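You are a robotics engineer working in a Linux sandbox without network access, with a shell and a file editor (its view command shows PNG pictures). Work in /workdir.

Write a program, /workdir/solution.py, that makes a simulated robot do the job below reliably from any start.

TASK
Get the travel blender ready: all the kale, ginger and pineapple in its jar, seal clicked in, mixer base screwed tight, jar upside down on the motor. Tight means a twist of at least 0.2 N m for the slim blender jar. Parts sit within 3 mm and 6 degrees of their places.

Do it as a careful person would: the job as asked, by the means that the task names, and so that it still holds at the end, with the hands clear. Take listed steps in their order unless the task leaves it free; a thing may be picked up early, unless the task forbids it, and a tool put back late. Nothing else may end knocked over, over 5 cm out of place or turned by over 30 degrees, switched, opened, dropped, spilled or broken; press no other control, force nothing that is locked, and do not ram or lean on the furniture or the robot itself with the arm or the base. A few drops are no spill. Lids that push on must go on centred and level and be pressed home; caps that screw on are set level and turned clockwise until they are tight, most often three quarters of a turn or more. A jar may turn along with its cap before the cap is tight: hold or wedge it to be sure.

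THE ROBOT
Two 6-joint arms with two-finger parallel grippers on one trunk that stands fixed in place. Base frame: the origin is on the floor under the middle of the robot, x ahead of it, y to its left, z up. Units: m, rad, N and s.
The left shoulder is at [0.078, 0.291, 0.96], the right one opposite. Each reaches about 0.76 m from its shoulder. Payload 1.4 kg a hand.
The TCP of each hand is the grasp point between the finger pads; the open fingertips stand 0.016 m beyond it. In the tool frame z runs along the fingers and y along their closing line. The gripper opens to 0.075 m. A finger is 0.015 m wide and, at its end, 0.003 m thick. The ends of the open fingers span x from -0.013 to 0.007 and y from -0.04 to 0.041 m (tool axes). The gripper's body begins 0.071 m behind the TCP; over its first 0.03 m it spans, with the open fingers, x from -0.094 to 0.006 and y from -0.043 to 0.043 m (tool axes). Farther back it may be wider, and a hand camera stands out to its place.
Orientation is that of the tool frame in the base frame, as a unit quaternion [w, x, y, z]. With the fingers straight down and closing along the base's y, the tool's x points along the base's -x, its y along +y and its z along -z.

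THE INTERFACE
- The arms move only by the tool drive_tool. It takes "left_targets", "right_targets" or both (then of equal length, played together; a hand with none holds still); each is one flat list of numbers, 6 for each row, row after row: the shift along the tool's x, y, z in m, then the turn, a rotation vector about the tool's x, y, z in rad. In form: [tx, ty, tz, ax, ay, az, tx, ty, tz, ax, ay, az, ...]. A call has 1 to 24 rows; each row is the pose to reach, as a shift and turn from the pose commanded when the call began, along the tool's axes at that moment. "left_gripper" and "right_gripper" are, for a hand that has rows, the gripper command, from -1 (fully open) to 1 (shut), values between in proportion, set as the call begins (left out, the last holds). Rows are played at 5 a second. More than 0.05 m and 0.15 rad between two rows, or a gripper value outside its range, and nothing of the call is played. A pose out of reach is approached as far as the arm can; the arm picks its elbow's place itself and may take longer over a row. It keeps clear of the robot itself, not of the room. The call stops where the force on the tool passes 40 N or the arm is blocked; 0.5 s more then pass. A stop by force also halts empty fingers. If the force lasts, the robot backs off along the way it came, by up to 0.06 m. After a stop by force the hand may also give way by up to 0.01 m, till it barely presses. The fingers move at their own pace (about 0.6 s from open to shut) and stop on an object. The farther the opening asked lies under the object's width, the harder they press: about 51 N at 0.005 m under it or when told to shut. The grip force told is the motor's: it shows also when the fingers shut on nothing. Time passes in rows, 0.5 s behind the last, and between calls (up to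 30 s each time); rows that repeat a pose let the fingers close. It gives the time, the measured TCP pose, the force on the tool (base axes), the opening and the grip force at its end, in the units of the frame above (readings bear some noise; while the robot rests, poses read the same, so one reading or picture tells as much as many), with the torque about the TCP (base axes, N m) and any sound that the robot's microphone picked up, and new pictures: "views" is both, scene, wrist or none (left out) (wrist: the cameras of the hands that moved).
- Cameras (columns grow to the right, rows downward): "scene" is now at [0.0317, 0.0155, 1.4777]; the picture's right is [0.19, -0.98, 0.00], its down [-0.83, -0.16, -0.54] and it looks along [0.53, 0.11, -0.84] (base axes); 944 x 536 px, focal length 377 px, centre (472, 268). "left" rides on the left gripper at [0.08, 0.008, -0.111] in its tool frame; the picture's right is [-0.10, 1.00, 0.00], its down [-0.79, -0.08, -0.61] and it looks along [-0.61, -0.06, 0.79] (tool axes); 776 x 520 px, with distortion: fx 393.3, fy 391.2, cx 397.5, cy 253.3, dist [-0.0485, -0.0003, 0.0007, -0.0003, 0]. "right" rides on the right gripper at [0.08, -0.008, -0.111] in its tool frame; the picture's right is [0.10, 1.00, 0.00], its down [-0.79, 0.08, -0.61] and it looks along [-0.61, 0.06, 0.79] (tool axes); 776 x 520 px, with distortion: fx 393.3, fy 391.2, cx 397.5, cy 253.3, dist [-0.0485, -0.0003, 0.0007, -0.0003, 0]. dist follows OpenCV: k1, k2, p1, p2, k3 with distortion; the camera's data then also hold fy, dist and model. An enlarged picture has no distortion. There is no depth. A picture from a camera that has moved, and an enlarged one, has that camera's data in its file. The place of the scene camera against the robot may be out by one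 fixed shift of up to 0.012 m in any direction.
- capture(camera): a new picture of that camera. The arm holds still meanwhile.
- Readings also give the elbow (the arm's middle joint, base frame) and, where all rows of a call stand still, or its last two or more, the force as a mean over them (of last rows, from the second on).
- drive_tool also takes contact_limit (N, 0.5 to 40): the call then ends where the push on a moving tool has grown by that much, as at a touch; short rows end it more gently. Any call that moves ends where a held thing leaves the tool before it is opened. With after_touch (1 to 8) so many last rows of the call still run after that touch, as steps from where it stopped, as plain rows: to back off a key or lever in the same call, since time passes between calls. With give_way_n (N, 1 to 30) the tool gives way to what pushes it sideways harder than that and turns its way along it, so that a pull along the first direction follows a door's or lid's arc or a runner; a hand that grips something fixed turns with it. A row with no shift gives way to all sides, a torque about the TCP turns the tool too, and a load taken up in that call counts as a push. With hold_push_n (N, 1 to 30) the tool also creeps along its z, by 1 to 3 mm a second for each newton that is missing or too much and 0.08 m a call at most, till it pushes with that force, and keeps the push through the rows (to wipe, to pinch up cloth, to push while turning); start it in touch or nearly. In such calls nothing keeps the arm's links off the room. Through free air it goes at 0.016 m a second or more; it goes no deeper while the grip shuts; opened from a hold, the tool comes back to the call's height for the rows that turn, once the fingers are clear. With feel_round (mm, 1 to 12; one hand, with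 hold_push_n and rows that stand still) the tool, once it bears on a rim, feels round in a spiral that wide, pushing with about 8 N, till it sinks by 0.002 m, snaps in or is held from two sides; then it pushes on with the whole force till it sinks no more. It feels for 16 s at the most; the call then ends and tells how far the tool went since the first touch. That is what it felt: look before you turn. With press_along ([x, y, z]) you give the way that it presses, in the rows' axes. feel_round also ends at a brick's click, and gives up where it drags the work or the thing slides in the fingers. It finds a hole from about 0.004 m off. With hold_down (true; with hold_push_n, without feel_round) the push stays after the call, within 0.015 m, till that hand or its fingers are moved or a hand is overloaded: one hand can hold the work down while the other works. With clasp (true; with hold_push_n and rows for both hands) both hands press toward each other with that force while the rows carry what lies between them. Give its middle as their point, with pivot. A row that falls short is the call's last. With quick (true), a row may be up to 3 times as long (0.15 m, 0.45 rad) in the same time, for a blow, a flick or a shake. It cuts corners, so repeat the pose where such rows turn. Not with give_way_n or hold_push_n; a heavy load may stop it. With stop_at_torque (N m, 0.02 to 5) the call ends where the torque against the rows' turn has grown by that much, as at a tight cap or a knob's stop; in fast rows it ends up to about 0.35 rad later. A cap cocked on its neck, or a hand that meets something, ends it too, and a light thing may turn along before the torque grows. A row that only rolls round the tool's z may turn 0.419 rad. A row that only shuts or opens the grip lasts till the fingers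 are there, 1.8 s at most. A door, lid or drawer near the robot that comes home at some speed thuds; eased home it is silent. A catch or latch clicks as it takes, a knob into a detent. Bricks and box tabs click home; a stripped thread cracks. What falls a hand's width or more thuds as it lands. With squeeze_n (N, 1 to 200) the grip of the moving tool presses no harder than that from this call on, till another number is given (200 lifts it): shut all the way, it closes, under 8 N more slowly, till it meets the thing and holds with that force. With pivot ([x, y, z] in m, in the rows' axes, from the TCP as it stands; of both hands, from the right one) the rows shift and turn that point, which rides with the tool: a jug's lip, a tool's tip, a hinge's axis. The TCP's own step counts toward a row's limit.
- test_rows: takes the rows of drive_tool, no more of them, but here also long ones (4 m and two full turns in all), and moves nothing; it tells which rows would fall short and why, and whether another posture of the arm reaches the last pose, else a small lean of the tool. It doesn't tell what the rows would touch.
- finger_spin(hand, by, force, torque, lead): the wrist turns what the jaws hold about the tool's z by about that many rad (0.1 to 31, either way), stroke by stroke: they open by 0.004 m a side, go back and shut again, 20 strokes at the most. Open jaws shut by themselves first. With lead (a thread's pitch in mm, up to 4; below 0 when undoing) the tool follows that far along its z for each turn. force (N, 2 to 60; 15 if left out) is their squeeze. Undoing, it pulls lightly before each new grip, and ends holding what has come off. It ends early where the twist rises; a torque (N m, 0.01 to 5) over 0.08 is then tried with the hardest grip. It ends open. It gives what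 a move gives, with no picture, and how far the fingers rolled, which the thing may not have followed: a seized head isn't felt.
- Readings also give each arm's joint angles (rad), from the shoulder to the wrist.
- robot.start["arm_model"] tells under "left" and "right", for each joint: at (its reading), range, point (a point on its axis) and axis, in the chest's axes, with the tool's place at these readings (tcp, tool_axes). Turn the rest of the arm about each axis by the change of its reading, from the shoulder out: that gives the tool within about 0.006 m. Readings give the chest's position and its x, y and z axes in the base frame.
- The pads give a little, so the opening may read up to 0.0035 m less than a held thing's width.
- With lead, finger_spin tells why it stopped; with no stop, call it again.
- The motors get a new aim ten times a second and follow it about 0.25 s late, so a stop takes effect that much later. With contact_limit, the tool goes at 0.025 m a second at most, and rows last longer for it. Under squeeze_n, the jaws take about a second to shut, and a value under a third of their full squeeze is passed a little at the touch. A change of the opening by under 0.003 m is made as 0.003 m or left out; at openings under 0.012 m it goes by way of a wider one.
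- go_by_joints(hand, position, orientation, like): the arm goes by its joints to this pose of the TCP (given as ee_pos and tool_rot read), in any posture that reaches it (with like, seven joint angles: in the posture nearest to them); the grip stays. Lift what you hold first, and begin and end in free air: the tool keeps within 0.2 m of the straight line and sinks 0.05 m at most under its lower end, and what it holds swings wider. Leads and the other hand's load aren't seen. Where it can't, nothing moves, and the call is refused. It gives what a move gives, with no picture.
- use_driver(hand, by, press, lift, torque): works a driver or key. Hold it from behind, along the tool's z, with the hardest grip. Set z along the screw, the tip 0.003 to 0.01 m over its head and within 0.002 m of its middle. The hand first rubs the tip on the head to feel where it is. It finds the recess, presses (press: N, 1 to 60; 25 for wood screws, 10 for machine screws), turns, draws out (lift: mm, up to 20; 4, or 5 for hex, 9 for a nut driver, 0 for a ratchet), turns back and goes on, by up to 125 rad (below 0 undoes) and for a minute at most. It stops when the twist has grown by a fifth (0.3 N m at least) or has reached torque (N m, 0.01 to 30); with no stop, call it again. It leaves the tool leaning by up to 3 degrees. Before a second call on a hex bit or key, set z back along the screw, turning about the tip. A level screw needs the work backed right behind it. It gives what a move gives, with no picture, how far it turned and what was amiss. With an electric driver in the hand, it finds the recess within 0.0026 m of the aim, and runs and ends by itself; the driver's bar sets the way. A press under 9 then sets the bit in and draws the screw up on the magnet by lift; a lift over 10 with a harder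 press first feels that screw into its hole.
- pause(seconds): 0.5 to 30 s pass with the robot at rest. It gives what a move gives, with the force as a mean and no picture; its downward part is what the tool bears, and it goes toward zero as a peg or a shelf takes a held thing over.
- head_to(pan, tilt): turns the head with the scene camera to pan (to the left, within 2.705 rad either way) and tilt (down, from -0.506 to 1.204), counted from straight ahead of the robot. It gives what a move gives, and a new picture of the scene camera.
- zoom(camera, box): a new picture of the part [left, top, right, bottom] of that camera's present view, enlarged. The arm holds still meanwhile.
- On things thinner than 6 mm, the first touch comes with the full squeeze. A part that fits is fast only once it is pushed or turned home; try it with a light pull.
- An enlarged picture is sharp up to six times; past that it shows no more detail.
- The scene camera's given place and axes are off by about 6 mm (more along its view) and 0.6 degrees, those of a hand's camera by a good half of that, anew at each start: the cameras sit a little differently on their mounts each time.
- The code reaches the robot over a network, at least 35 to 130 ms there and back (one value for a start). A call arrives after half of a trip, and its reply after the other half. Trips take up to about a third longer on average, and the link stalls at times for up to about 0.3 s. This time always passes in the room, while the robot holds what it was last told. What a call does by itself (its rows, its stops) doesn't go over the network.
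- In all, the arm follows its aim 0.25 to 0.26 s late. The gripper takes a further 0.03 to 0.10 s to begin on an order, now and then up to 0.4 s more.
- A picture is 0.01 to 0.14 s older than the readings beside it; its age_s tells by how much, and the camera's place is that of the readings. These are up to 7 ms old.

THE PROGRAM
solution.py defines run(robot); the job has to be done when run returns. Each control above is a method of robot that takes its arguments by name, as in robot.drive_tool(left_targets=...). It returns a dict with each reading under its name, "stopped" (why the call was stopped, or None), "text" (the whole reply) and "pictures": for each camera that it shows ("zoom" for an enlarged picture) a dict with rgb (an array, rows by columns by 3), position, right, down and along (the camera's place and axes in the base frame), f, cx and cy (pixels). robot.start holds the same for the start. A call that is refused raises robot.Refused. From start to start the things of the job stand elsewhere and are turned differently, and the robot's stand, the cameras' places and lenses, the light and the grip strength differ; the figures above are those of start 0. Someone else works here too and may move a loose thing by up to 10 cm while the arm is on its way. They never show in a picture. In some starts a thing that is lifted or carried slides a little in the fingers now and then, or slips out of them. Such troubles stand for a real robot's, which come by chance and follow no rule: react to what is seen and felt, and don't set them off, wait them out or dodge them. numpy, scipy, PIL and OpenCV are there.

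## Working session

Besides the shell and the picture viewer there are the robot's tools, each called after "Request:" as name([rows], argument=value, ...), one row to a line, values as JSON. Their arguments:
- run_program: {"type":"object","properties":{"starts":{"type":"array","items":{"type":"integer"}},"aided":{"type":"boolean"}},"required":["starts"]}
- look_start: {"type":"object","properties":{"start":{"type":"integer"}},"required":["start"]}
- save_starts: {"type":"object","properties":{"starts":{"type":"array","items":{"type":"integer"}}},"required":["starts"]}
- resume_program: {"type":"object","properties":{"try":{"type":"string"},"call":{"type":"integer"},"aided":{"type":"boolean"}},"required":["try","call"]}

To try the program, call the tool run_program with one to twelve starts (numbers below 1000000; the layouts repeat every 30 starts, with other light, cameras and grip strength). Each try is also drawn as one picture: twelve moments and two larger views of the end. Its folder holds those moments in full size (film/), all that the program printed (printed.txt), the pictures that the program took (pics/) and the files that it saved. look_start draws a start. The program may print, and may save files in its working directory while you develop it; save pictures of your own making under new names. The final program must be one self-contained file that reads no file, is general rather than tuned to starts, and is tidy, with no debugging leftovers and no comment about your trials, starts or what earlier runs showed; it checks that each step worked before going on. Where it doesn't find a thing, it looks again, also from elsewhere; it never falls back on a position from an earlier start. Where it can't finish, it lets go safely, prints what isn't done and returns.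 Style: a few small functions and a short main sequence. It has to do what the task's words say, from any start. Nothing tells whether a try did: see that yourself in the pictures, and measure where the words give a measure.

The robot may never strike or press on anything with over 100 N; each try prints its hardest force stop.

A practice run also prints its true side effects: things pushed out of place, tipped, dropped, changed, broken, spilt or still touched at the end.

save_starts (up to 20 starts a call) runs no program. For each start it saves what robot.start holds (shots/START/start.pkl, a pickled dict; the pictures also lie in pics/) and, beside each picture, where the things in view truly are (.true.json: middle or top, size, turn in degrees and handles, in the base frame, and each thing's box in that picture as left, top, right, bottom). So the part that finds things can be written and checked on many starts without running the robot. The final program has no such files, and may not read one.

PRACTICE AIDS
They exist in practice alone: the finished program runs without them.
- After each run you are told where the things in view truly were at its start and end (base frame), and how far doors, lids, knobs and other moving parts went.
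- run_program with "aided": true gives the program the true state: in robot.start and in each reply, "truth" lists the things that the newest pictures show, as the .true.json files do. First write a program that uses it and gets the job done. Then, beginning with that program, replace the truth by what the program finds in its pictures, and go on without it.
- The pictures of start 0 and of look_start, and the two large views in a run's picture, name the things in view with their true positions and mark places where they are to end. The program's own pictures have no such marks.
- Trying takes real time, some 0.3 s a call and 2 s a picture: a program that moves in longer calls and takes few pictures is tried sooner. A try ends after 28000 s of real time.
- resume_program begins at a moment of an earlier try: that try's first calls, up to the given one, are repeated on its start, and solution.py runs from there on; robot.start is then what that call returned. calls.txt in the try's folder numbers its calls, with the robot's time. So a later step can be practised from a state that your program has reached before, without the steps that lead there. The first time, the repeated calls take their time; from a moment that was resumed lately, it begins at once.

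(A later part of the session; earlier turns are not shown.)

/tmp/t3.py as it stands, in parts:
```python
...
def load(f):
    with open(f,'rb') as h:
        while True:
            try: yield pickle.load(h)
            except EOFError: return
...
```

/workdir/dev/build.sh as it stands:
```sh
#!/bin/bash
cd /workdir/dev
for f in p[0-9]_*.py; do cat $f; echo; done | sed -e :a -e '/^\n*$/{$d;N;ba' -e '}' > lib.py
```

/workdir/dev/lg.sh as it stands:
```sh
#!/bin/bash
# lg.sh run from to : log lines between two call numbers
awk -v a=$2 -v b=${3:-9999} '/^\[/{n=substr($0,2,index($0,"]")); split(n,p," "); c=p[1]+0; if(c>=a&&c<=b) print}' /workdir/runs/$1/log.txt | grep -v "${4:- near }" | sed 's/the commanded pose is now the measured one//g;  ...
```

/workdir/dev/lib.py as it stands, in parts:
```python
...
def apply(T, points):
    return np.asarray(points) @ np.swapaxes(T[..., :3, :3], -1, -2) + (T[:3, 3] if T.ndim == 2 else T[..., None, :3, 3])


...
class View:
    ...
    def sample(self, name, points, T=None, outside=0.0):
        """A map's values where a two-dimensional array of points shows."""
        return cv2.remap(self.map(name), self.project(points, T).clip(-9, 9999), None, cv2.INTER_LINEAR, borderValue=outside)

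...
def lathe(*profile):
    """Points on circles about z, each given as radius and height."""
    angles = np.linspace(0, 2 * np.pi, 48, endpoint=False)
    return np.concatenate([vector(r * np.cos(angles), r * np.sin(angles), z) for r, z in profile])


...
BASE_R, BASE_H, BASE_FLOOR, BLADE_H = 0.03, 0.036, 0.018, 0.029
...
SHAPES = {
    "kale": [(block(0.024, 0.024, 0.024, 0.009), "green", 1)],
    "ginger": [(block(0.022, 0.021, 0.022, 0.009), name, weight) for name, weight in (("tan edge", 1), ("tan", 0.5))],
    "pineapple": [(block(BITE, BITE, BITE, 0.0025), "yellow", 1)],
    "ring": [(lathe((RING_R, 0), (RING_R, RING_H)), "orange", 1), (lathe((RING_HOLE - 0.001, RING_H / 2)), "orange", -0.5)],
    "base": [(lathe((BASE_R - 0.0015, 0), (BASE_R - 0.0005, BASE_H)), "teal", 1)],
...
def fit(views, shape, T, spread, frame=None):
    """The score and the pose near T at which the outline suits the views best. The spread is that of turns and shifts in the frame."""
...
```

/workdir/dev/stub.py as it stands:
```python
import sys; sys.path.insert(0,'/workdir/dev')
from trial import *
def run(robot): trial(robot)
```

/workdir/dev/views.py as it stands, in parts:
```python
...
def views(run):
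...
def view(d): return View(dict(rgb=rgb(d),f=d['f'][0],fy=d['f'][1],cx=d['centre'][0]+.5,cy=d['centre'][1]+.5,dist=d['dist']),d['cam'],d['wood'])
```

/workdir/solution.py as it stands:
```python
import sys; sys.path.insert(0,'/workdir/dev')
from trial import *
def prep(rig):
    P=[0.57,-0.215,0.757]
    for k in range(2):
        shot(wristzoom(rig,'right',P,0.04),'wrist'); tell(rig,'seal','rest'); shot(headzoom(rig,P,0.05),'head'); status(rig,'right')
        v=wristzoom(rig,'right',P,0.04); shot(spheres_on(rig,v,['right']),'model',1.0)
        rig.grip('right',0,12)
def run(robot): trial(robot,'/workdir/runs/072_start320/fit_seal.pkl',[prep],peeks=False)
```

View /workdir/runs/073_start320/sheet0.png

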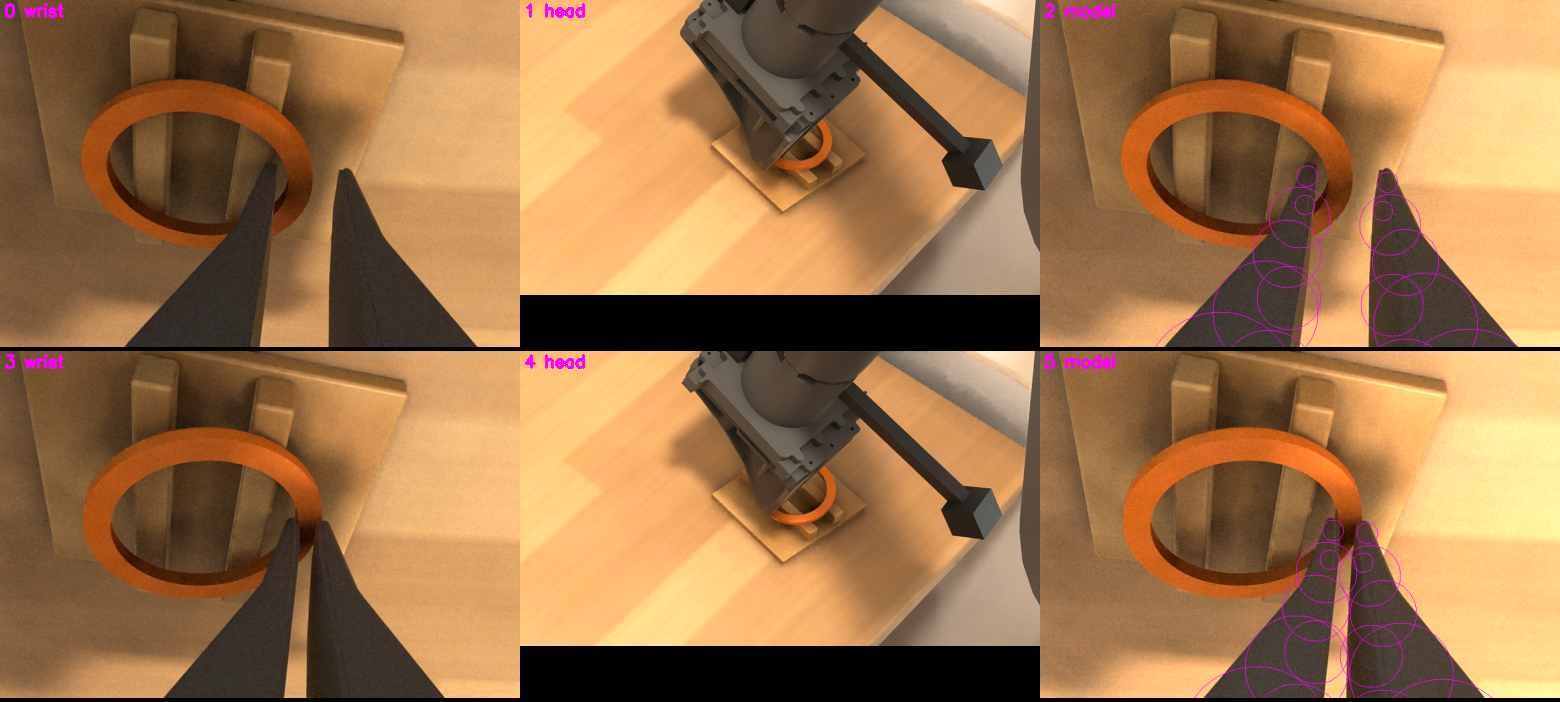

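```bash
cat /workdir/runs/073_start320/log.txt | cut -c1-220
```

```text
[514 1011s]      truth seal ring [0.581, -0.222, 0.757] [0.054, 0.052, 0.004] yaw -54.0 tilt 0 [0.755, 0.759]
[514 1011s]      truth drying rest [0.581, -0.222, 0.747] [0.08, 0.072, 0.015] yaw -54.0 tilt 0 [0.74, 0.755]
[515 1011s]   [515] t=1011 right [ 0.562 -0.208  0.77 ] open 0.0146 ff 0.0 F [-2.2, -1.2, 0.2] M [0.01, 0.01, -0.02]
[518 1015s]      truth seal ring [0.578, -0.223, 0.76] [0.054, 0.052, 0.004] yaw -63.0 tilt 10 [0.752, 0.767]
[518 1015s]      truth drying rest [0.581, -0.223, 0.747] [0.08, 0.072, 0.015] yaw -54.0 tilt 0 [0.74, 0.755]
[519 1015s]   [519] t=1015 right [ 0.563 -0.208  0.77 ] open 0.004 ff 11.0 F [0.6, 0.0, 0.5] M [-0.02, 0.02, 0.01]
[521 1016s]  cpu 3 rss 188 MB
```

```bash
cd /workdir/dev; ./build.sh; cp stub.py ../solution.py
```

```text
(no output)
```

Request:
run_program(starts=[327,328,329,330,331,333,334,337,339,340,350], aided=true)

```text
start 327: the program ran to its end; ended at 795 s after 467 calls; force stops 0; side effects: none; picture: runs/074_start327/film.png
truly, at the start (base frame, m): small mixer base middle [0.364, 0.007, 0.758], turned 2.0 degrees; pineapple cube middle [0.382, 0.342, 0.752], turned 92.0 degrees; pineapple cube middle [0.446, -0.021, 0.752], turned 48.0 degrees; pineapple cube middle [0.502, -0.116, 0.752], turned -16.0 degrees; ginger nub middle [0.499, 0.05, 0.751], turned 86.0 degrees; kale wad middle [0.265, 0.387, 0.752], turned -41.0 degrees; kale wad middle [0.483, 0.301, 0.752], turned 7.0 degrees; kale wad middle [0.389, 0.226, 0.764], turned -65.0 degrees; seal ring middle [0.602, -0.177, 0.757], turned -62.0 degrees; slim blender jar middle [0.68, 0.052, 0.817], turned 114.0 degrees; small chopping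 board middle [0.339, 0.219, 0.746], turned -45.0 degrees; travel blender motor middle [0.548, 0.138, 0.791], turned -45.0 degrees; ginger shot pack middle [0.244, 0.477, 0.758], turned 43.0 degrees
truly, at the end (base frame, m): small mixer base middle [0.548, 0.138, 0.84], turned 51.0 degrees; pineapple cube middle [0.56, 0.138, 0.936], turned 81.0 degrees; pineapple cube middle [0.559, 0.14, 0.866], turned 98.0 degrees; pineapple cube middle [0.559, 0.144, 0.893], turned -121.0 degrees; ginger nub middle [0.535, 0.14, 0.864], turned 151.0 degrees; kale wad middle [0.539, 0.147, 0.954], turned -2.0 degrees; kale wad middle [0.551, 0.152, 0.916], turned 53.0 degrees; kale wad middle [0.534, 0.137, 0.93], turned -89.0 degrees; seal ring middle [0.548, 0.138, 0.842], turned 102.0 degrees; slim blender jar middle [0.548, 0.138, 0.922], turned 50.0 degrees
truly, parts that move: green mailer right lid wing turns from 90 (shut) to 0 (open) degrees: 0 at the start, 0 to 0 on the way, 0 at the end; green mailer back wall turns from 90 (shut) to 0 (open) degrees: -0 at the start, -0 to -0 on the way, -0 at the end; green mailer lid turns from 90 (shut) to 0 (open) degrees: -0 at the start, -0 to -0 on the way, -0 at the end; green mailer right inner wall turns from 90 (shut) to 0 (open) degrees: 0 at the start, 0 to 0 on the way, 0 at the end; green mailer right back ear turns from 90 (shut) to 0 (open) degrees: 0 at the start, 0 to 0 on the way, 0 at the end; green mailer right wall top turns from 90 (shut) to 0 (open) degrees: 0 at the start, 0 to 0 on the way, 0 at the end; green mailer right outer wall turns from 90 (shut) to 0 (open) degrees: 0 at the start, 0 to 0 on the way, 0 at the end; green mailer tuck flap turns from 90 (shut) to 0 (open) degrees: 0 at the start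, 0 to 0 on the way, 0 at the end
cpu 212 rss 340 MB

start 328: the program ran to its end; ended at 772 s after 479 calls; force stops 0; side effects: none; picture: runs/074_start328/film.png
truly, at the start (base frame, m): small mixer base middle [0.515, -0.227, 0.758], turned -98.0 degrees; pineapple cube middle [0.25, 0.202, 0.764], turned -60.0 degrees; pineapple cube middle [0.426, 0.06, 0.752], turned 43.0 degrees; pineapple cube middle [0.49, 0.235, 0.752], turned -71.0 degrees; ginger nub middle [0.384, -0.006, 0.751], turned -126.0 degrees; kale wad middle [0.275, 0.273, 0.764], turned -34.0 degrees; kale wad middle [0.317, 0.234, 0.764], turned -47.0 degrees; kale wad middle [0.395, 0.282, 0.752], turned 46.0 degrees; seal ring middle [0.567, -0.136, 0.757], turned -56.0 degrees; slim blender jar middle [0.631, 0.02, 0.817], turned 138.0 degrees; small chopping board middle [0.319, 0.192, 0.746], turned -39.0 degrees; travel blender motor middle [0.513, 0.103, 0.791], turned -45.0 degrees; ginger shot pack middle [0.209, 0.442, 0.758], turned 43.0 degrees; leaflet middle [0.627, 0.315, 0.873], turned -50.0 degrees; drying rest middle [0.567, -0.136, 0.747], turned -56.0 degrees
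truly, at the end (base frame, m): small mixer base middle [0.513, 0.102, 0.84], turned 36.0 degrees; pineapple cube middle [0.524, 0.107, 0.974], turned 117.0 degrees; pineapple cube middle [0.519, 0.113, 0.882], turned 60.0 degrees; pineapple cube middle [0.521, 0.112, 0.905], turned -120.0 degrees; ginger nub middle [0.51, 0.115, 0.859], turned -101.0 degrees; kale wad middle [0.511, 0.09, 0.865], turned 157.0 degrees; kale wad middle [0.524, 0.11, 0.951], turned 50.0 degrees; kale wad middle [0.518, 0.113, 0.928], turned -40.0 degrees; seal ring middle [0.513, 0.102, 0.842], turned -101.0 degrees; slim blender jar middle [0.513, 0.102, 0.922], turned 135.0 degrees
truly, parts that move: green mailer right lid wing turns from 90 (shut) to 0 (open) degrees: 0 at the start, 0 to 0 on the way, 0 at the end; green mailer back wall turns from 90 (shut) to 0 (open) degrees: -0 at the start, -0 to -0 on the way, -0 at the end; green mailer right inner wall turns from 90 (shut) to 0 (open) degrees: 0 at the start, 0 to 0 on the way, 0 at the end; green mailer tuck flap turns from 90 (shut) to 0 (open) degrees: 0 at the start, 0 to 0 on the way, 0 at the end; green mailer right front ear turns from 90 (shut) to 0 (open) degrees: -0 at the start, -0 to -0 on the way, -0 at the end
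cpu 212 rss 347 MB

start 329: the program ran to its end; ended at 821 s after 471 calls; force stops 0; side effects: none; picture: runs/074_start329/film.png
truly, at the start (base frame, m): small mixer base middle [0.206, 0.079, 0.758], turned -164.0 degrees; pineapple cube middle [0.381, 0.308, 0.752], turned 75.0 degrees; pineapple cube middle [0.38, -0.064, 0.752], turned 9.0 degrees; pineapple cube middle [0.304, -0.041, 0.752], turned 110.0 degrees; ginger nub middle [0.421, -0.13, 0.751], turned -24.0 degrees; kale wad middle [0.244, 0.339, 0.752], turned 142.0 degrees; kale wad middle [0.441, 0.244, 0.752], turned 124.0 degrees; kale wad middle [0.408, 0.016, 0.752], turned -155.0 degrees; seal ring middle [0.622, -0.186, 0.757], turned -49.0 degrees; slim blender jar middle [0.646, -0.024, 0.817], turned 102.0 degrees; small chopping board middle [0.304, 0.184, 0.746], turned -45.0 degrees; travel blender motor middle [0.513, 0.103, 0.791], turned -45.0 degrees; ginger shot pack middle [0.209, 0.442, 0.758], turned 43.0 degrees; drying rest middle [0.622, -0.186, 0.747], turned -49.0 degrees; leaflet middle [0.595, 0.4, 0.873], turned -57.0 degrees
truly, at the end (base frame, m): small mixer base middle [0.513, 0.103, 0.84], turned -94.0 degrees; pineapple cube middle [0.517, 0.116, 0.954], turned 151.0 degrees; pineapple cube middle [0.504, 0.111, 0.885], turned 139.0 degrees; pineapple cube middle [0.509, 0.115, 0.932], turned 118.0 degrees; kale wad middle [0.504, 0.094, 0.954], turned 28.0 degrees; kale wad middle [0.506, 0.115, 0.909], turned -170.0 degrees; kale wad middle [0.502, 0.102, 0.861], turned 9.0 degrees; seal ring middle [0.513, 0.103, 0.842], turned 78.0 degrees; slim blender jar middle [0.513, 0.103, 0.922], turned 170.0 degrees
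truly, parts that move: green mailer right lid wing turns from 90 (shut) to 0 (open) degrees: 0 at the start, 0 to 0 on the way, 0 at the end; green mailer lid turns from 90 (shut) to 0 (open) degrees: -0 at the start, -0 to -0 on the way, -0 at the end; green mailer tuck flap turns from 90 (shut) to 0 (open) degrees: 0 at the start, 0 to 0 on the way, 0 at the end; green mailer right inner wall turns from 90 (shut) to 0 (open) degrees: 0 at the start, 0 to 0 on the way, 0 at the end; green mailer right wall top turns from 90 (shut) to 0 (open) degrees: 0 at the start, 0 to 0 on the way, 0 at the end; green mailer right front ear turns from 90 (shut) to 0 (open) degrees: -0 at the start, -0 to -0 on the way, -0 at the end; green mailer right outer wall turns from 90 (shut) to 0 (open) degrees: 0 at the start, 0 to 0 on the way, 0 at the end
cpu 227 rss 346 MB

start 330: the program ran to its end; ended at 824 s after 486 calls; force stops 0; side effects: none; picture: runs/074_start330/film.png
truly, at the start (base frame, m): small mixer base middle [0.503, -0.086, 0.758], turned 124.0 degrees; pineapple cube middle [0.374, 0.366, 0.752], turned 120.0 degrees; pineapple cube middle [0.477, 0.26, 0.752], turned 31.0 degrees; pineapple cube middle [0.412, -0.046, 0.752], turned 93.0 degrees; ginger nub middle [0.382, 0.032, 0.751], turned -90.0 degrees; kale wad middle [0.469, 0.066, 0.752], turned 38.0 degrees; kale wad middle [0.346, -0.004, 0.752], turned 98.0 degrees; kale wad middle [0.294, 0.064, 0.752], turned 127.0 degrees; seal ring middle [0.714, -0.105, 0.757], turned -28.0 degrees; slim blender jar middle [0.678, 0.04, 0.817], turned 115.0 degrees; small chopping board middle [0.339, 0.219, 0.746], turned -45.0 degrees; travel blender motor middle [0.548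, 0.138, 0.791], turned -45.0 degrees; ginger shot pack middle [0.244, 0.477, 0.758], turned 43.0 degrees
truly, at the end (base frame, m): small mixer base middle [0.549, 0.138, 0.84], turned -13.0 degrees; pineapple cube middle [0.556, 0.148, 0.934], turned 131.0 degrees; pineapple cube middle [0.561, 0.14, 0.911], turned 93.0 degrees; pineapple cube middle [0.539, 0.139, 0.867], turned 87.0 degrees; ginger nub middle [0.564, 0.135, 0.889], turned -121.0 degrees; kale wad middle [0.562, 0.139, 0.868], turned -93.0 degrees; kale wad middle [0.539, 0.143, 0.894], turned -22.0 degrees; kale wad middle [0.535, 0.137, 0.919], turned -128.0 degrees; seal ring middle [0.549, 0.138, 0.842], turned 12.0 degrees; slim blender jar middle [0.549, 0.138, 0.922], turned 40.0 degrees
truly, parts that move: green mailer right lid wing turns from 90 (shut) to 0 (open) degrees: 0 at the start, 0 to 0 on the way, 0 at the end; green mailer back wall turns from 90 (shut) to 0 (open) degrees: -0 at the start, -0 to -0 on the way, -0 at the end; green mailer lid turns from 90 (shut) to 0 (open) degrees: -0 at the start, -0 to -0 on the way, -0 at the end; green mailer right inner wall turns from 90 (shut) to 0 (open) degrees: 0 at the start, 0 to 0 on the way, 0 at the end; green mailer right back ear turns from 90 (shut) to 0 (open) degrees: 0 at the start, 0 to 0 on the way, 0 at the end; green mailer right wall top turns from 90 (shut) to 0 (open) degrees: 0 at the start, 0 to 0 on the way, 0 at the end; green mailer right outer wall turns from 90 (shut) to 0 (open) degrees: 0 at the start, 0 to 0 on the way, 0 at the end; green mailer tuck flap turns from 90 (shut) to 0 (open) degrees: 0 at the start, 0 to 0 on the way, 0 at the end
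cpu 217 rss 345 MB

start 331: the program ran to its end; ended at 748 s after 478 calls; force stops 0; side effects: none; picture: runs/074_start331/film.png
truly, at the start (base frame, m): small mixer base middle [0.476, -0.107, 0.758], turned -106.0 degrees; pineapple cube middle [0.281, 0.048, 0.752], turned -73.0 degrees; pineapple cube middle [0.462, 0.0, 0.752], turned -144.0 degrees; pineapple cube middle [0.535, 0.245, 0.752], turned 115.0 degrees; ginger nub middle [0.464, 0.261, 0.751], turned -83.0 degrees; kale wad middle [0.422, 0.088, 0.752], turned 57.0 degrees; kale wad middle [0.357, 0.022, 0.752], turned 75.0 degrees; kale wad middle [0.441, 0.314, 0.752], turned 129.0 degrees; seal ring middle [0.735, -0.055, 0.757], turned -45.0 degrees; slim blender jar middle [0.609, 0.024, 0.817], turned 110.0 degrees; small chopping board middle [0.339, 0.219, 0.746], turned -45.0 degrees; travel blender motor middle [0.548, 0.138, 0.791], turned -45.0 degrees; ginger shot pack middle [0.244, 0.477, 0.758], turned 43.0 degrees; leaflet middle [0.629, 0.382, 0.873], turned -47.0 degrees
truly, at the end (base frame, m): small mixer base middle [0.549, 0.139, 0.84], turned 179.0 degrees; pineapple cube middle [0.55, 0.149, 0.949], turned 101.0 degrees; pineapple cube middle [0.554, 0.148, 0.863], turned 151.0 degrees; pineapple cube middle [0.542, 0.144, 0.886], turned -80.0 degrees; ginger nub middle [0.542, 0.125, 0.943], turned -61.0 degrees; kale wad middle [0.555, 0.151, 0.909], turned 14.0 degrees; kale wad middle [0.559, 0.131, 0.926], turned 152.0 degrees; kale wad middle [0.538, 0.145, 0.929], turned -79.0 degrees; seal ring middle [0.549, 0.139, 0.842], turned 164.0 degrees; slim blender jar middle [0.549, 0.139, 0.922], turned 47.0 degrees
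truly, parts that move: green mailer right lid wing turns from 90 (shut) to 0 (open) degrees: 0 at the start, 0 to 0 on the way, 0 at the end; green mailer back wall turns from 90 (shut) to 0 (open) degrees: -0 at the start, -0 to -0 on the way, -0 at the end; green mailer right inner wall turns from 90 (shut) to 0 (open) degrees: 0 at the start, 0 to 0 on the way, 0 at the end; green mailer tuck flap turns from 90 (shut) to 0 (open) degrees: 0 at the start, 0 to 0 on the way, 0 at the end; green mailer lid turns from 90 (shut) to 0 (open) degrees: -0 at the start, -0 to -0 on the way, -0 at the end; green mailer right wall top turns from 90 (shut) to 0 (open) degrees: 0 at the start, 0 to 0 on the way, 0 at the end; green mailer right outer wall turns from 90 (shut) to 0 (open) degrees: 0 at the start, 0 to 0 on the way, 0 at the end
  ! put_in call 109 the left hand lost its hold
cpu 216 rss 346 MB

start 333: the program ran to its end; ended at 761 s after 472 calls; force stops 0; side effects: none; picture: runs/074_start333/film.png
truly, at the start (base frame, m): small mixer base middle [0.49, 0.01, 0.758], turned 35.0 degrees; pineapple cube middle [0.274, 0.294, 0.764], turned -68.0 degrees; pineapple cube middle [0.424, 0.384, 0.752], turned 151.0 degrees; pineapple cube middle [0.427, 0.054, 0.752], turned 9.0 degrees; ginger nub middle [0.488, 0.359, 0.751], turned 168.0 degrees; kale wad middle [0.311, 0.144, 0.752], turned 3.0 degrees; kale wad middle [0.281, 0.443, 0.752], turned 167.0 degrees; kale wad middle [0.383, 0.103, 0.752], turned -86.0 degrees; seal ring middle [0.679, -0.023, 0.757], turned -45.0 degrees; slim blender jar middle [0.577, 0.061, 0.817], turned 148.0 degrees; small chopping board middle [0.341, 0.274, 0.746], turned -47.0 degrees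; ginger shot pack middle [0.244, 0.548, 0.758], turned 43.0 degrees; travel blender motor middle [0.548, 0.209, 0.791], turned -45.0 degrees; green mailer right lid wing middle [0.151, 0.611, 0.741], turned to 0.0 degrees (shut 90.0, open 0.0)
truly, at the end (base frame, m): small mixer base middle [0.547, 0.209, 0.84], turned -93.0 degrees; pineapple cube middle [0.545, 0.222, 0.95], turned -88.0 degrees; pineapple cube middle [0.54, 0.22, 0.904], turned -61.0 degrees; pineapple cube middle [0.54, 0.217, 0.866], turned 131.0 degrees; ginger nub middle [0.559, 0.201, 0.859], turned 0.0 degrees; kale wad middle [0.542, 0.222, 0.927], turned 51.0 degrees; kale wad middle [0.549, 0.197, 0.905], turned 32.0 degrees; kale wad middle [0.56, 0.21, 0.884], turned 0.0 degrees; seal ring middle [0.547, 0.209, 0.842], turned 160.0 degrees; slim blender jar middle [0.547, 0.209, 0.922], turned -87.0 degrees
truly, parts that move: green mailer right lid wing turns from 90 (shut) to 0 (open) degrees: 0 at the start, 0 to 0 on the way, 0 at the end; green mailer right outer wall turns from 90 (shut) to 0 (open) degrees: 0 at the start, 0 to 0 on the way, 0 at the end; green mailer right back ear turns from 90 (shut) to 0 (open) degrees: 0 at the start, 0 to 0 on the way, 0 at the end; green mailer lid turns from 90 (shut) to 0 (open) degrees: -0 at the start, -0 to -0 on the way, -0 at the end; green mailer right inner wall turns from 90 (shut) to 0 (open) degrees: 0 at the start, 0 to 0 on the way, 0 at the end
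cpu 217 rss 338 MB

start 334: the program ran to its end; ended at 906 s after 523 calls; force stops 0; side effects: none; picture: runs/074_start334/film.png
truly, at the start (base frame, m): small mixer base middle [0.538, -0.158, 0.758], turned 85.0 degrees; pineapple cube middle [0.364, -0.053, 0.752], turned -117.0 degrees; pineapple cube middle [0.327, 0.325, 0.752], turned -35.0 degrees; pineapple cube middle [0.453, 0.228, 0.752], turned 82.0 degrees; ginger nub middle [0.691, -0.066, 0.751], turned 128.0 degrees; kale wad middle [0.474, -0.011, 0.752], turned -35.0 degrees; kale wad middle [0.378, 0.266, 0.752], turned -25.0 degrees; kale wad middle [0.287, 0.036, 0.752], turned -34.0 degrees; seal ring middle [0.728, -0.184, 0.757], turned -44.0 degrees; slim blender jar middle [0.637, -0.017, 0.817], turned 163.0 degrees; small chopping board middle [0.339, 0.148, 0.746], turned -45.0 degrees; travel blender motor middle [0.548, 0.067, 0.791], turned -45.0 degrees; ginger shot pack middle [0.244, 0.407, 0.758], turned 43.0 degrees
truly, at the end (base frame, m): small mixer base middle [0.549, 0.067, 0.84], turned -76.0 degrees; pineapple cube middle [0.555, 0.058, 0.898], turned 61.0 degrees; pineapple cube middle [0.554, 0.078, 0.951], turned 148.0 degrees; pineapple cube middle [0.541, 0.075, 0.908], turned 27.0 degrees; ginger nub middle [0.556, 0.078, 0.86], turned 88.0 degrees; kale wad middle [0.558, 0.077, 0.884], turned 48.0 degrees; kale wad middle [0.562, 0.067, 0.929], turned -5.0 degrees; kale wad middle [0.536, 0.064, 0.929], turned 137.0 degrees; seal ring middle [0.549, 0.067, 0.842], turned -98.0 degrees; slim blender jar middle [0.549, 0.067, 0.922], turned -61.0 degrees
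truly, parts that move: green mailer lid turns from 90 (shut) to 0 (open) degrees: -0 at the start, -0 to -0 on the way, -0 at the end; green mailer tuck flap turns from 90 (shut) to 0 (open) degrees: 0 at the start, 0 to 0 on the way, 0 at the end; green mailer right lid wing turns from 90 (shut) to 0 (open) degrees: 0 at the start, 0 to 0 on the way, 0 at the end; green mailer right inner wall turns from 90 (shut) to 0 (open) degrees: 0 at the start, 0 to 0 on the way, 0 at the end; green mailer right wall top turns from 90 (shut) to 0 (open) degrees: 0 at the start, 0 to 0 on the way, 0 at the end; green mailer right outer wall turns from 90 (shut) to 0 (open) degrees: 0 at the start, 0 to 0 on the way, 0 at the end; green mailer right back ear turns from 90 (shut) to 0 (open) degrees: 0 at the start, 0 to 0 on the way, 0 at the end
  ! take call 316 the right hand lost its hold
  ! screw_base call 354 the left hand lost its hold
cpu 268 rss 343 MB

start 337: the program ran to its end; ended at 811 s after 474 calls; force stops 0; side effects: none; picture: runs/074_start337/film.png
truly, at the start (base frame, m): small mixer base middle [0.314, 0.059, 0.758], turned -159.0 degrees; pineapple cube middle [0.457, 0.296, 0.752], turned 44.0 degrees; pineapple cube middle [0.46, 0.021, 0.752], turned -172.0 degrees; pineapple cube middle [0.517, -0.046, 0.752], turned 23.0 degrees; ginger nub middle [0.28, 0.123, 0.751], turned 67.0 degrees; kale wad middle [0.368, 0.346, 0.752], turned -167.0 degrees; kale wad middle [0.493, 0.241, 0.752], turned 14.0 degrees; kale wad middle [0.321, 0.391, 0.752], turned 176.0 degrees; seal ring middle [0.72, -0.119, 0.757], turned -32.0 degrees; slim blender jar middle [0.637, 0.018, 0.817], turned 164.0 degrees; small chopping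 board middle [0.339, 0.219, 0.746], turned -45.0 degrees; travel blender motor middle [0.548, 0.138, 0.791], turned -45.0 degrees; ginger shot pack middle [0.244, 0.477, 0.758], turned 43.0 degrees; leaflet middle [0.658, 0.355, 0.873], turned -60.0 degrees
truly, at the end (base frame, m): small mixer base middle [0.548, 0.138, 0.84], turned 25.0 degrees; pineapple cube middle [0.543, 0.15, 0.911], turned -175.0 degrees; pineapple cube middle [0.548, 0.151, 0.888], turned 174.0 degrees; pineapple cube middle [0.549, 0.149, 0.864], turned -8.0 degrees; ginger nub middle [0.54, 0.152, 0.934], turned 96.0 degrees; kale wad middle [0.555, 0.127, 0.907], turned -105.0 degrees; kale wad middle [0.541, 0.127, 0.883], turned 177.0 degrees; kale wad middle [0.561, 0.14, 0.934], turned 70.0 degrees; seal ring middle [0.548, 0.138, 0.842], turned -126.0 degrees; slim blender jar middle [0.548, 0.138, 0.922], turned -21.0 degrees
truly, parts that move: green mailer right lid wing turns from 90 (shut) to 0 (open) degrees: 0 at the start, 0 to 0 on the way, 0 at the end; green mailer back wall turns from 90 (shut) to 0 (open) degrees: -0 at the start, -0 to -0 on the way, -0 at the end; green mailer lid turns from 90 (shut) to 0 (open) degrees: -0 at the start, -0 to -0 on the way, -0 at the end; green mailer tuck flap turns from 90 (shut) to 0 (open) degrees: 0 at the start, 0 to 0 on the way, 0 at the end; green mailer right inner wall turns from 90 (shut) to 0 (open) degrees: 0 at the start, 0 to 0 on the way, 0 at the end; green mailer right outer wall turns from 90 (shut) to 0 (open) degrees: 0 at the start, 0 to 0 on the way, 0 at the end; green mailer right back ear turns from 90 (shut) to 0 (open) degrees: 0 at the start, 0 to 0 on the way, 0 at the end; green mailer right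 wall top turns from 90 (shut) to 0 (open) degrees: 0 at the start, 0 to 0 on the way, 0 at the end
cpu 212 rss 345 MB

start 339: the program ran to its end; ended at 920 s after 568 calls; force stops 0; side effects: none; picture: runs/074_start339/film.png
truly, at the start (base frame, m): small mixer base middle [0.513, 0.042, 0.758], turned -9.0 degrees; pineapple cube middle [0.268, 0.317, 0.764], turned -72.0 degrees; pineapple cube middle [0.448, 0.344, 0.752], turned -77.0 degrees; pineapple cube middle [0.424, 0.414, 0.752], turned -69.0 degrees; ginger nub middle [0.293, 0.152, 0.751], turned -91.0 degrees; kale wad middle [0.306, 0.382, 0.764], turned -45.0 degrees; kale wad middle [0.489, 0.316, 0.752], turned 174.0 degrees; kale wad middle [0.389, 0.091, 0.752], turned -107.0 degrees; seal ring middle [0.649, -0.08, 0.757], turned -76.0 degrees; slim blender jar middle [0.649, 0.138, 0.817], turned 153.0 degrees; small chopping board middle [0.333, 0.293, 0.746], turned -50.0 degrees; travel blender motor middle [0.548, 0.209, 0.791], turned -45.0 degrees; ginger shot pack middle [0.244, 0.548, 0.758], turned 43.0 degrees; green mailer right outer wall middle [0.056, 0.49, 0.741], turned to 0.0 degrees (shut 90.0, open 0.0); green mailer right back ear middle [0.105, 0.547, 0.741], turned to 0.0 degrees (shut 90.0, open 0.0); leaflet middle [0.692, 0.335, 0.873], turned -43.0 degrees
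truly, at the end (base frame, m): small mixer base middle [0.548, 0.208, 0.84], turned 175.0 degrees; pineapple cube middle [0.557, 0.217, 0.971], turned 124.0 degrees; pineapple cube middle [0.559, 0.213, 0.908], turned -40.0 degrees; pineapple cube middle [0.54, 0.214, 0.928], turned 43.0 degrees; ginger nub middle [0.559, 0.197, 0.928], turned 19.0 degrees; kale wad middle [0.557, 0.219, 0.948], turned 13.0 degrees; kale wad middle [0.557, 0.216, 0.865], turned 149.0 degrees; kale wad middle [0.543, 0.221, 0.888], turned -82.0 degrees; seal ring middle [0.548, 0.208, 0.842], turned 127.0 degrees; slim blender jar middle [0.548, 0.208, 0.922], turned -16.0 degrees
truly, parts that move: green mailer right outer wall turns from 90 (shut) to 0 (open) degrees: 0 at the start, 0 to 0 on the way, 0 at the end; green mailer right back ear turns from 90 (shut) to 0 (open) degrees: 0 at the start, 0 to 0 on the way, 0 at the end; green mailer right lid wing turns from 90 (shut) to 0 (open) degrees: 0 at the start, 0 to 0 on the way, 0 at the end; green mailer right inner wall turns from 90 (shut) to 0 (open) degrees: 0 at the start, 0 to 0 on the way, 0 at the end; green mailer right wall top turns from 90 (shut) to 0 (open) degrees: 0 at the start, 0 to 0 on the way, 0 at the end
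  ! press_seal call 316 the base is not where it was seen
  ! press_seal call 351 the base is not where it was seen
cpu 255 rss 344 MB

start 340: the program ran to its end; ended at 811 s after 482 calls; force stops 0; side effects: none; picture: runs/074_start340/film.png
truly, at the start (base frame, m): small mixer base middle [0.434, -0.05, 0.758], turned 125.0 degrees; pineapple cube middle [0.316, 0.042, 0.752], turned -126.0 degrees; pineapple cube middle [0.275, -0.016, 0.752], turned 83.0 degrees; pineapple cube middle [0.59, 0.101, 0.752], turned 123.0 degrees; ginger nub middle [0.496, -0.012, 0.751], turned -62.0 degrees; kale wad middle [0.381, 0.062, 0.752], turned 123.0 degrees; kale wad middle [0.195, 0.099, 0.752], turned -106.0 degrees; kale wad middle [0.217, 0.395, 0.752], turned -173.0 degrees; seal ring middle [0.634, -0.062, 0.757], turned -31.0 degrees; slim blender jar middle [0.53, 0.047, 0.817], turned 141.0 degrees; small chopping board middle [0.269, 0.219, 0.746], turned -45.0 degrees; travel blender motor middle [0.477, 0.138, 0.791], turned -45.0 degrees; ginger shot pack middle [0.173, 0.477, 0.758], turned 43.0 degrees; leaflet middle [0.625, 0.339, 0.873], turned -27.0 degrees; drying rest middle [0.634, -0.062, 0.747], turned -31.0 degrees
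truly, at the end (base frame, m): small mixer base middle [0.478, 0.137, 0.84], turned -145.0 degrees; pineapple cube middle [0.475, 0.145, 0.914], turned -179.0 degrees; pineapple cube middle [0.471, 0.147, 0.941], turned -72.0 degrees; pineapple cube middle [0.468, 0.144, 0.885], turned 155.0 degrees; ginger nub middle [0.492, 0.137, 0.899], turned -120.0 degrees; kale wad middle [0.493, 0.136, 0.877], turned -96.0 degrees; kale wad middle [0.472, 0.146, 0.862], turned 93.0 degrees; kale wad middle [0.486, 0.126, 0.931], turned 133.0 degrees; seal ring middle [0.478, 0.137, 0.842], turned 24.0 degrees; slim blender jar middle [0.478, 0.137, 0.922], turned -64.0 degrees
truly, parts that move: green mailer right lid wing turns from 90 (shut) to 0 (open) degrees: 0 at the start, 0 to 0 on the way, 0 at the end; green mailer lid turns from 90 (shut) to 0 (open) degrees: -0 at the start, -0 to -0 on the way, -0 at the end; green mailer tuck flap turns from 90 (shut) to 0 (open) degrees: 0 at the start, 0 to 0 on the way, 0 at the end; green mailer right inner wall turns from 90 (shut) to 0 (open) degrees: 0 at the start, 0 to 0 on the way, 0 at the end; green mailer right wall top turns from 90 (shut) to 0 (open) degrees: 0 at the start, 0 to 0 on the way, 0 at the end
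  ! close_on call 214 the fingers did not close on the kale
cpu 238 rss 342 MB

start 350: the program ran to its end; ended at 803 s after 501 calls; force stops 0; side effects: none; picture: runs/074_start350/film.png
truly, at the start (base frame, m): small mixer base middle [0.703, -0.267, 0.758], turned 24.0 degrees; pineapple cube middle [0.323, -0.047, 0.752], turned 144.0 degrees; pineapple cube middle [0.44, -0.041, 0.752], turned 160.0 degrees; pineapple cube middle [0.45, 0.034, 0.752], turned 27.0 degrees; ginger nub middle [0.502, -0.113, 0.751], turned -52.0 degrees; kale wad middle [0.455, 0.25, 0.752], turned -110.0 degrees; kale wad middle [0.313, 0.221, 0.764], turned -52.0 degrees; seal ring middle [0.581, -0.222, 0.757], turned -54.0 degrees; slim blender jar middle [0.663, -0.048, 0.817], turned 157.0 degrees; small chopping board middle [0.311, 0.179, 0.746], turned -44.0 degrees; travel blender motor middle [0.548, 0.067, 0.791], turned -45.0 degrees; ginger shot pack middle [0.244, 0.407, 0.758], turned 43.0 degrees
truly, at the end (base frame, m): small mixer base middle [0.549, 0.067, 0.84], turned -56.0 degrees; pineapple cube middle [0.562, 0.071, 0.958], turned -69.0 degrees; pineapple cube middle [0.56, 0.064, 0.889], turned 133.0 degrees; pineapple cube middle [0.557, 0.073, 0.863], turned 133.0 degrees; ginger nub middle [0.543, 0.082, 0.886], turned 48.0 degrees; kale wad middle [0.558, 0.077, 0.935], turned 148.0 degrees; kale wad middle [0.537, 0.06, 0.91], turned 97.0 degrees; kale wad middle [0.563, 0.069, 0.912], turned -66.0 degrees; seal ring middle [0.549, 0.067, 0.842], turned -56.0 degrees; slim blender jar middle [0.549, 0.067, 0.922], turned -33.0 degrees
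truly, parts that move: green mailer back wall turns from 90 (shut) to 0 (open) degrees: -0 at the start, -0 to -0 on the way, -0 at the end; green mailer lid turns from 90 (shut) to 0 (open) degrees: -0 at the start, -0 to -0 on the way, -0 at the end; green mailer tuck flap turns from 90 (shut) to 0 (open) degrees: 0 at the start, 0 to 0 on the way, 0 at the end; green mailer right inner wall turns from 90 (shut) to 0 (open) degrees: 0 at the start, 0 to 0 on the way, 0 at the end; green mailer right lid wing turns from 90 (shut) to 0 (open) degrees: 0 at the start, 0 to 0 on the way, 0 at the end; green mailer right back ear turns from 90 (shut) to 0 (open) degrees: 0 at the start, 0 to 0 on the way, 0 at the end; green mailer right wall top turns from 90 (shut) to 0 (open) degrees: 0 at the start, 0 to 0 on the way, 0 at the end; green mailer right outer wall turns from 90 (shut) to 0 (open) degrees: 0 at the start, 0 to 0 on the way, 0 at the end
cpu 225 rss 341 MB
```

```bash
cd /workdir/dev; grep -h "ginger" ../runs/074_start329/log.txt | grep -v near | cut -c1-200 | tail -8; python3 - <<'EOF'
import pickle,sys
f=open('/workdir/runs/074_start329/views.pkl','rb'); last=None
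while True:
    try: d=pickle.load(f)
    except EOFError: break
    for t in d['truth'] or []:
        if 'nub' in t['name']: last=(d['n'],t['centre'],[u['centre'] for u in d['truth'] if 'jar' in u['name']])
print(last)
EOF
echo; W=190 ./lg.sh 074_start339 290 400 ' near \|^$' | head -64
```

```text
[158 293s]   put_in T[ 0.422 -0.131  0.761] z[ 0.  0. -1.] right ginger@[ 0.422 -0.131  0.74 ] 
[158 293s]    take right ginger@[ 0.422 -0.131  0.74 ] T[ 0.422 -0.131  0.761] z[ 0.  0. -1.] 
[158 293s]     grasp right ginger@[ 0.422 -0.131  0.74 ] T[ 0.422 -0.131  0.761] z[ 0.  0. -1.] 
[163 302s]      fit ginger 0.66 moved [ 0.   0.   3.7 -0.5 -0.7  0. ] err [-2.  1.  1.]
[163 302s]      close_on right ginger@[ 0.422 -0.132  0.74 ] T[ 0.422 -0.132  0.761] z[ 0.  0. -1.] 
[166 309s]       closed ginger [-0.5  0.2  0.6] [-0.7 -0.8 -0.9] 0.022 tilt 0.00
[168 311s]    in hand ginger err [-2. -0.  0.] open 0.022 7.7
[176 322s]    in hand ginger err [-1.  1.  0.] open 0.022 8.1
(467, [0.522, 0.115, 0.865], [[0.511, 0.104, 0.922]])

[297 498s] truth seal ring [0.421, 0.009, 0.761] [0.054, 0.052, 0.004] yaw -11.0 tilt 0 [0.759, 0.763]
[297 498s] truth small mixer base [0.421, 0.008, 0.758] [0.06, 0.06, 0.036] yaw 39.0 tilt 0 [0.74, 0.776]
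[297 498s] sweep_rim left base@[0.422 0.01 0.74 ] 
[314 520s] truth seal ring [0.427, 0.019, 0.761] [0.054, 0.052, 0.004] yaw -11.0 tilt 0 [0.759, 0.763]
[314 520s] truth small mixer base [0.427, 0.018, 0.758] [0.06, 0.06, 0.036] yaw 39.0 tilt 0 [0.74, 0.776]
[316 520s] fit base 0.11 moved [ 0. 0. 0. -1.5 2.6 0. ] err [-8. -6. 1.]
[316 520s] ! press_seal call 316 the base is not where it was seen
[316 520s] Trying again, since the base is not where it was seen.
[316 520s] free_hands 
[318 531s] survey 
[323 531s] fit jar 0.33 moved [ 0. 0. 0. -0.1 -0. 0. ] err [ 1. -2. 1.]
[323 531s] things plate@[ 0.649 -0.078 0.74 ] rail@[ 0.652 -0.09 0.74 ] rail@[ 0.646 -0.067 0.74 ] motor@[0.55 0.209 0.74 ] jar@[0.384 0.232 0.752] base@[0.43 0.019 0.74 ]
[323 531s] fit_seal 
[323 531s] press_seal 
[323 531s] plan press the seal in 1.00
[326 542s] fit base 0.84 moved [ 0. 0. 0. -0.6 -0. 0. ] err [1. 1. 1.]
[327 542s] sweep_rim left base@[0.429 0.019 0.74 ] 
[338 556s] truth seal ring [0.437, 0.019, 0.761] [0.054, 0.052, 0.004] yaw -11.0 tilt 0 [0.759, 0.763]
[338 556s] truth small mixer base [0.437, 0.019, 0.758] [0.06, 0.06, 0.036] yaw 40.0 tilt 0 [0.74, 0.776]
[338 556s] sweep_rim left base@[0.429 0.019 0.74 ] 
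[349 571s] truth seal ring [0.449, 0.019, 0.761] [0.054, 0.052, 0.004] yaw -17.0 tilt 0 [0.759, 0.763]
[349 571s] truth small mixer base [0.449, 0.019, 0.758] [0.06, 0.06, 0.036] yaw 30.0 tilt 0 [0.74, 0.776]
[351 571s] fit base 0.13 moved [ 0. 0. 0. 2.4 -5.3 0. ] err [-19. -5. 1.]
[351 571s] ! press_seal call 351 the base is not where it was seen
[351 571s] Trying again, since the base is not where it was seen.
[351 571s] free_hands 
[353 581s] survey 
[358 581s] fit jar 0.32 moved [0. 0. 0. 0.2 0.1 0. ] err [ 1. -2. 1.]
[358 581s] things plate@[ 0.649 -0.078 0.74 ] rail@[ 0.652 -0.09 0.74 ] rail@[ 0.646 -0.067 0.74 ] motor@[0.55 0.209 0.74 ] jar@[0.384 0.232 0.752] base@[0.451 0.02 0.74 ]
[358 581s] fit_seal 
[358 581s] press_seal 
[358 581s] plan press the seal in 0.84
[361 593s] fit base 0.88 moved [ 0. 0. 0. -0.3 0.5 0. ] err [1. 1. 1.]
[362 593s] sweep_rim left base@[0.451 0.02 0.74 ] 
[381 614s] truth seal ring [0.449, 0.018, 0.761] [0.054, 0.052, 0.004] yaw -17.0 tilt 0 [0.759, 0.763]
[381 614s] truth small mixer base [0.449, 0.018, 0.758] [0.06, 0.06, 0.036] yaw 31.0 tilt 0 [0.74, 0.776]
[381 614s] sweep_rim left base@[0.451 0.02 0.74 ] 
[387 626s] truth seal ring [0.446, 0.027, 0.761] [0.054, 0.052, 0.004] yaw -18.0 tilt 0 [0.759, 0.763]
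[387 626s] truth small mixer base [0.446, 0.027, 0.758] [0.06, 0.06, 0.036] yaw 29.0 tilt 0 [0.74, 0.776]
[389 626s] fit base 0.82 moved [ 0. 0. 0. -3.2 8. 0. ] err [0. 1. 1.]
[390 626s] plan reach into the base 1.01
[394 635s] fit base 0.93 moved [ 0. 0. 0. -0.1 -0.2 0. ] err [0. 1. 1.]
```

```bash
cd /workdir/dev; cat views.py; cat > /tmp/t.py <<'EOF'
from views import *
import gc,glob
for run in sorted(glob.glob('/workdir/runs/0[5-7]*_start*/views.pkl')):
    run=run.split('/')[3]
    if int(run[:3])<56: continue
    log=open('/workdir/runs/%s/log.txt'%run).read().split('\n')
    ns=[int(l[1:].split()[0]) for l in log if ' press_seal ' in l and '!' not in l]
    out=[]
    for d in views(run):
        if d['kind']=='base' and ns and (d['label']=='swept' or d['label']=='confirm' and any(0<d['n']-n<8 for n in ns)):
            r=[t for t in d['truth'] if 'seal' in t['name']]; b=[t for t in d['truth'] if 'mixer' in t['name']]
            if not r or not b: continue
            v=view(d); T=d['T']
            if d['label']=='swept': s,T=fit([v],SHAPES['base'],T,[0,0,0,0.005,0.005,0])
            rim=apply(T,lathe((0.029,BASE_H),(0.031,BASE_H)))[None]
            o=v.sample('orange',rim)[0]
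            out.append('%s z%.0f-%.0f o%.2f'%(d['label'][0],*(np.array(r[0]['foot_top_z'])-b[0]['foot_top_z'][1])*1000,(o>0.7).mean()))
    if out: print(run[:3],run[9:],' | '.join(out))
    gc.collect()
EOF
PYTHONPATH=.:$PYTHONPATH timeout 550 python3 /tmp/t.py
```

```text
import pickle,glob,cv2,numpy as np
from lib import *
def views(run):
    out=[]
    for r in sorted(glob.glob('/workdir/runs/'+run)):
        try: f=open(r+'/views.pkl','rb')
        except FileNotFoundError: continue
        while True:
            try: d=pickle.load(f)
            except EOFError: break
            d['run']=r.split('/')[-1]; out.append(d)
    return out
def rgb(d): return cv2.imdecode(d['png'],1)
def view(d): return View(dict(rgb=rgb(d),f=d['f'][0],fy=d['f'][1],cx=d['centre'][0]+.5,cy=d['centre'][1]+.5,dist=d['dist']),d['cam'],d['wood'])
056 158 c z-17--13 o0.00 | s z-17--13 o0.00 | s z-17--13 o0.00
056 160 c z-17--13 o0.00 | s z-17--13 o0.00 | s z-17--13 o0.00
056 162 c z-17--13 o0.00 | s z-17--13 o0.00 | s z-17--13 o0.00
056 164 c z-17--13 o0.00 | s z-17--13 o0.00 | s z-17--13 o0.00 | c z-17--13 o0.00 | s z-17--13 o0.00 | s z-17--13 o0.00 | c z-17--13 o0.00 | s z-17--13 o0.00 | s z-17--13 o0.00 | c z-17--13 o0.00 | s z-17--13 o0.00 | s z-17--13 o0.00 | c z-17--13 o0.00 | s z-17--13 o0.00 | s z-17--13 o0.00
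056 165 c z-17--13 o0.00 | s z-17--13 o0.00 | s z-17--13 o0.00
056 167 c z-17--13 o0.00 | s z-17--13 o0.00 | s z-17--13 o0.00
056 169 c z-17--13 o0.00 | s z-17--13 o0.00 | s z-17--13 o0.00
056 181 c z-17--13 o0.00 | s z-17--13 o0.00 | s z-17--13 o0.00
058 300 c z-17--13 o0.00 | s z-17--13 o0.00 | s z-17--13 o0.00
058 301 c z-17--13 o0.00 | s z-17--13 o0.00 | s z-17--13 o0.00
058 302 c z-17--13 o0.00 | s z-17--13 o0.00 | s z-17--13 o0.00
058 303 c z-17--13 o0.00 | s z-17--13 o0.00 | s z-17--13 o0.00
058 304 c z-17--13 o0.00 | s z-17--13 o0.00 | s z-17--13 o0.00
058 306 c z-17--13 o0.00 | s z-17--13 o0.00 | s z-17--13 o0.00
058 307 c z-17--13 o0.00 | s z-17--13 o0.00 | s z-17--13 o0.00
058 308 c z-17--13 o0.00 | s z-17--13 o0.00 | s z-17--13 o0.00 | c z-17--13 o0.00 | s z-17--13 o0.00 | s z-17--13 o0.00
058 314 c z-17--13 o0.00 | s z-17--13 o0.00 | s z-17--13 o0.00
060 309 c z-17--13 o0.00 | s z-17--13 o0.00 | s z-17--13 o0.00
060 310 c z-17--13 o0.00 | s z-17--13 o0.00 | s z-17--13 o0.00
060 311 c z-17--13 o0.00 | s z-17--13 o0.00 | s z-17--13 o0.00
060 312 c z-17--13 o0.00 | s z-17--13 o0.00 | s z-17--13 o0.00
060 313 c z-17--13 o0.00 | s z-17--13 o0.00 | s z-17--13 o0.00
060 315 c z-16-10 o0.20 | s z-17--13 o0.00 | s z-17--13 o0.18 | c z-17--13 o0.00 | s z-17--13 o0.00 | s z-17--13 o0.00
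060 332 c z-17--13 o0.00 | s z-17--13 o0.00 | s z-17--13 o0.00
060 335 c z-17--13 o0.00 | s z-17--13 o0.00 | s z-17--13 o0.00
060 336 c z-17--13 o0.00 | s z-17--13 o0.00 | s z-17--13 o0.00
060 338 c z-17--13 o0.00 | s z-17--13 o0.00 | s z-17--13 o0.00
067 316 c z-17--13 o0.00 | s z-17--13 o0.00 | s z-17--13 o0.00
067 317 c z-17--13 o0.00 | s z-17--13 o0.00 | s z-17--13 o0.00
067 318 c z-17--13 o0.00 | s z-17--13 o0.00 | s z-17--13 o0.00
067 319 c z-17--13 o0.00 | s z-17--13 o0.00 | s z-17--13 o0.00
067 321 c z-15-9 o0.00 | s z-17--13 o0.00 | s z-17--13 o0.00
067 322 c z-17--13 o0.00 | s z-17--13 o0.00 | s z-17--13 o0.00
067 323 c z-17--13 o0.00 | s z-17--13 o0.00 | s z-17--13 o0.00
067 324 c z-17--13 o0.00 | s z-17--13 o0.00 | s z-17--13 o0.00
067 325 c z-17--13 o0.00 | s z-17--13 o0.00 | s z-17--13 o0.00
067 326 c z-17--13 o0.00 | s z-17--13 o0.00 | s z-17--13 o0.00
072 320 c z-17--13 o0.00
074 327 c z-17--13 o0.00 | s z-17--13 o0.00 | s z-17--13 o0.00
074 328 c z-17--13 o0.00 | s z-17--13 o0.00 | s z-17--13 o0.00
074 329 c z-17--13 o0.00 | s z-17--13 o0.00 | s z-17--13 o0.00
074 330 c z-17--13 o0.00 | s z-17--13 o0.00 | s z-17--13 o0.00
074 331 c z-17--13 o0.00 | s z-17--13 o0.00 | s z-17--13 o0.00
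074 333 c z-2-4 o0.31 | s z-17--13 o0.00 | s z-17--13 o0.00
074 334 c z-17--13 o0.00 | s z-17--13 o0.00 | s z-17--13 o0.00
074 337 c z-17--13 o0.00 | s z-17--13 o0.00 | s z-17--13 o0.00
074 339 c z-17--13 o0.00 | s z-17--13 o0.00 | s z-17--13 o0.00 | c z-17--13 o0.00 | s z-17--13 o0.00 | s z-17--13 o0.17 | c z-17--13 o0.00 | s z-17--13 o0.00 | s z-17--13 o0.00
074 340 c z-17--13 o0.00 | s z-17--13 o0.00 | s z-17--13 o0.00
074 350 c z-17--13 o0.00 | s z-17--13 o0.00 | s z-17--13 o0.00
```

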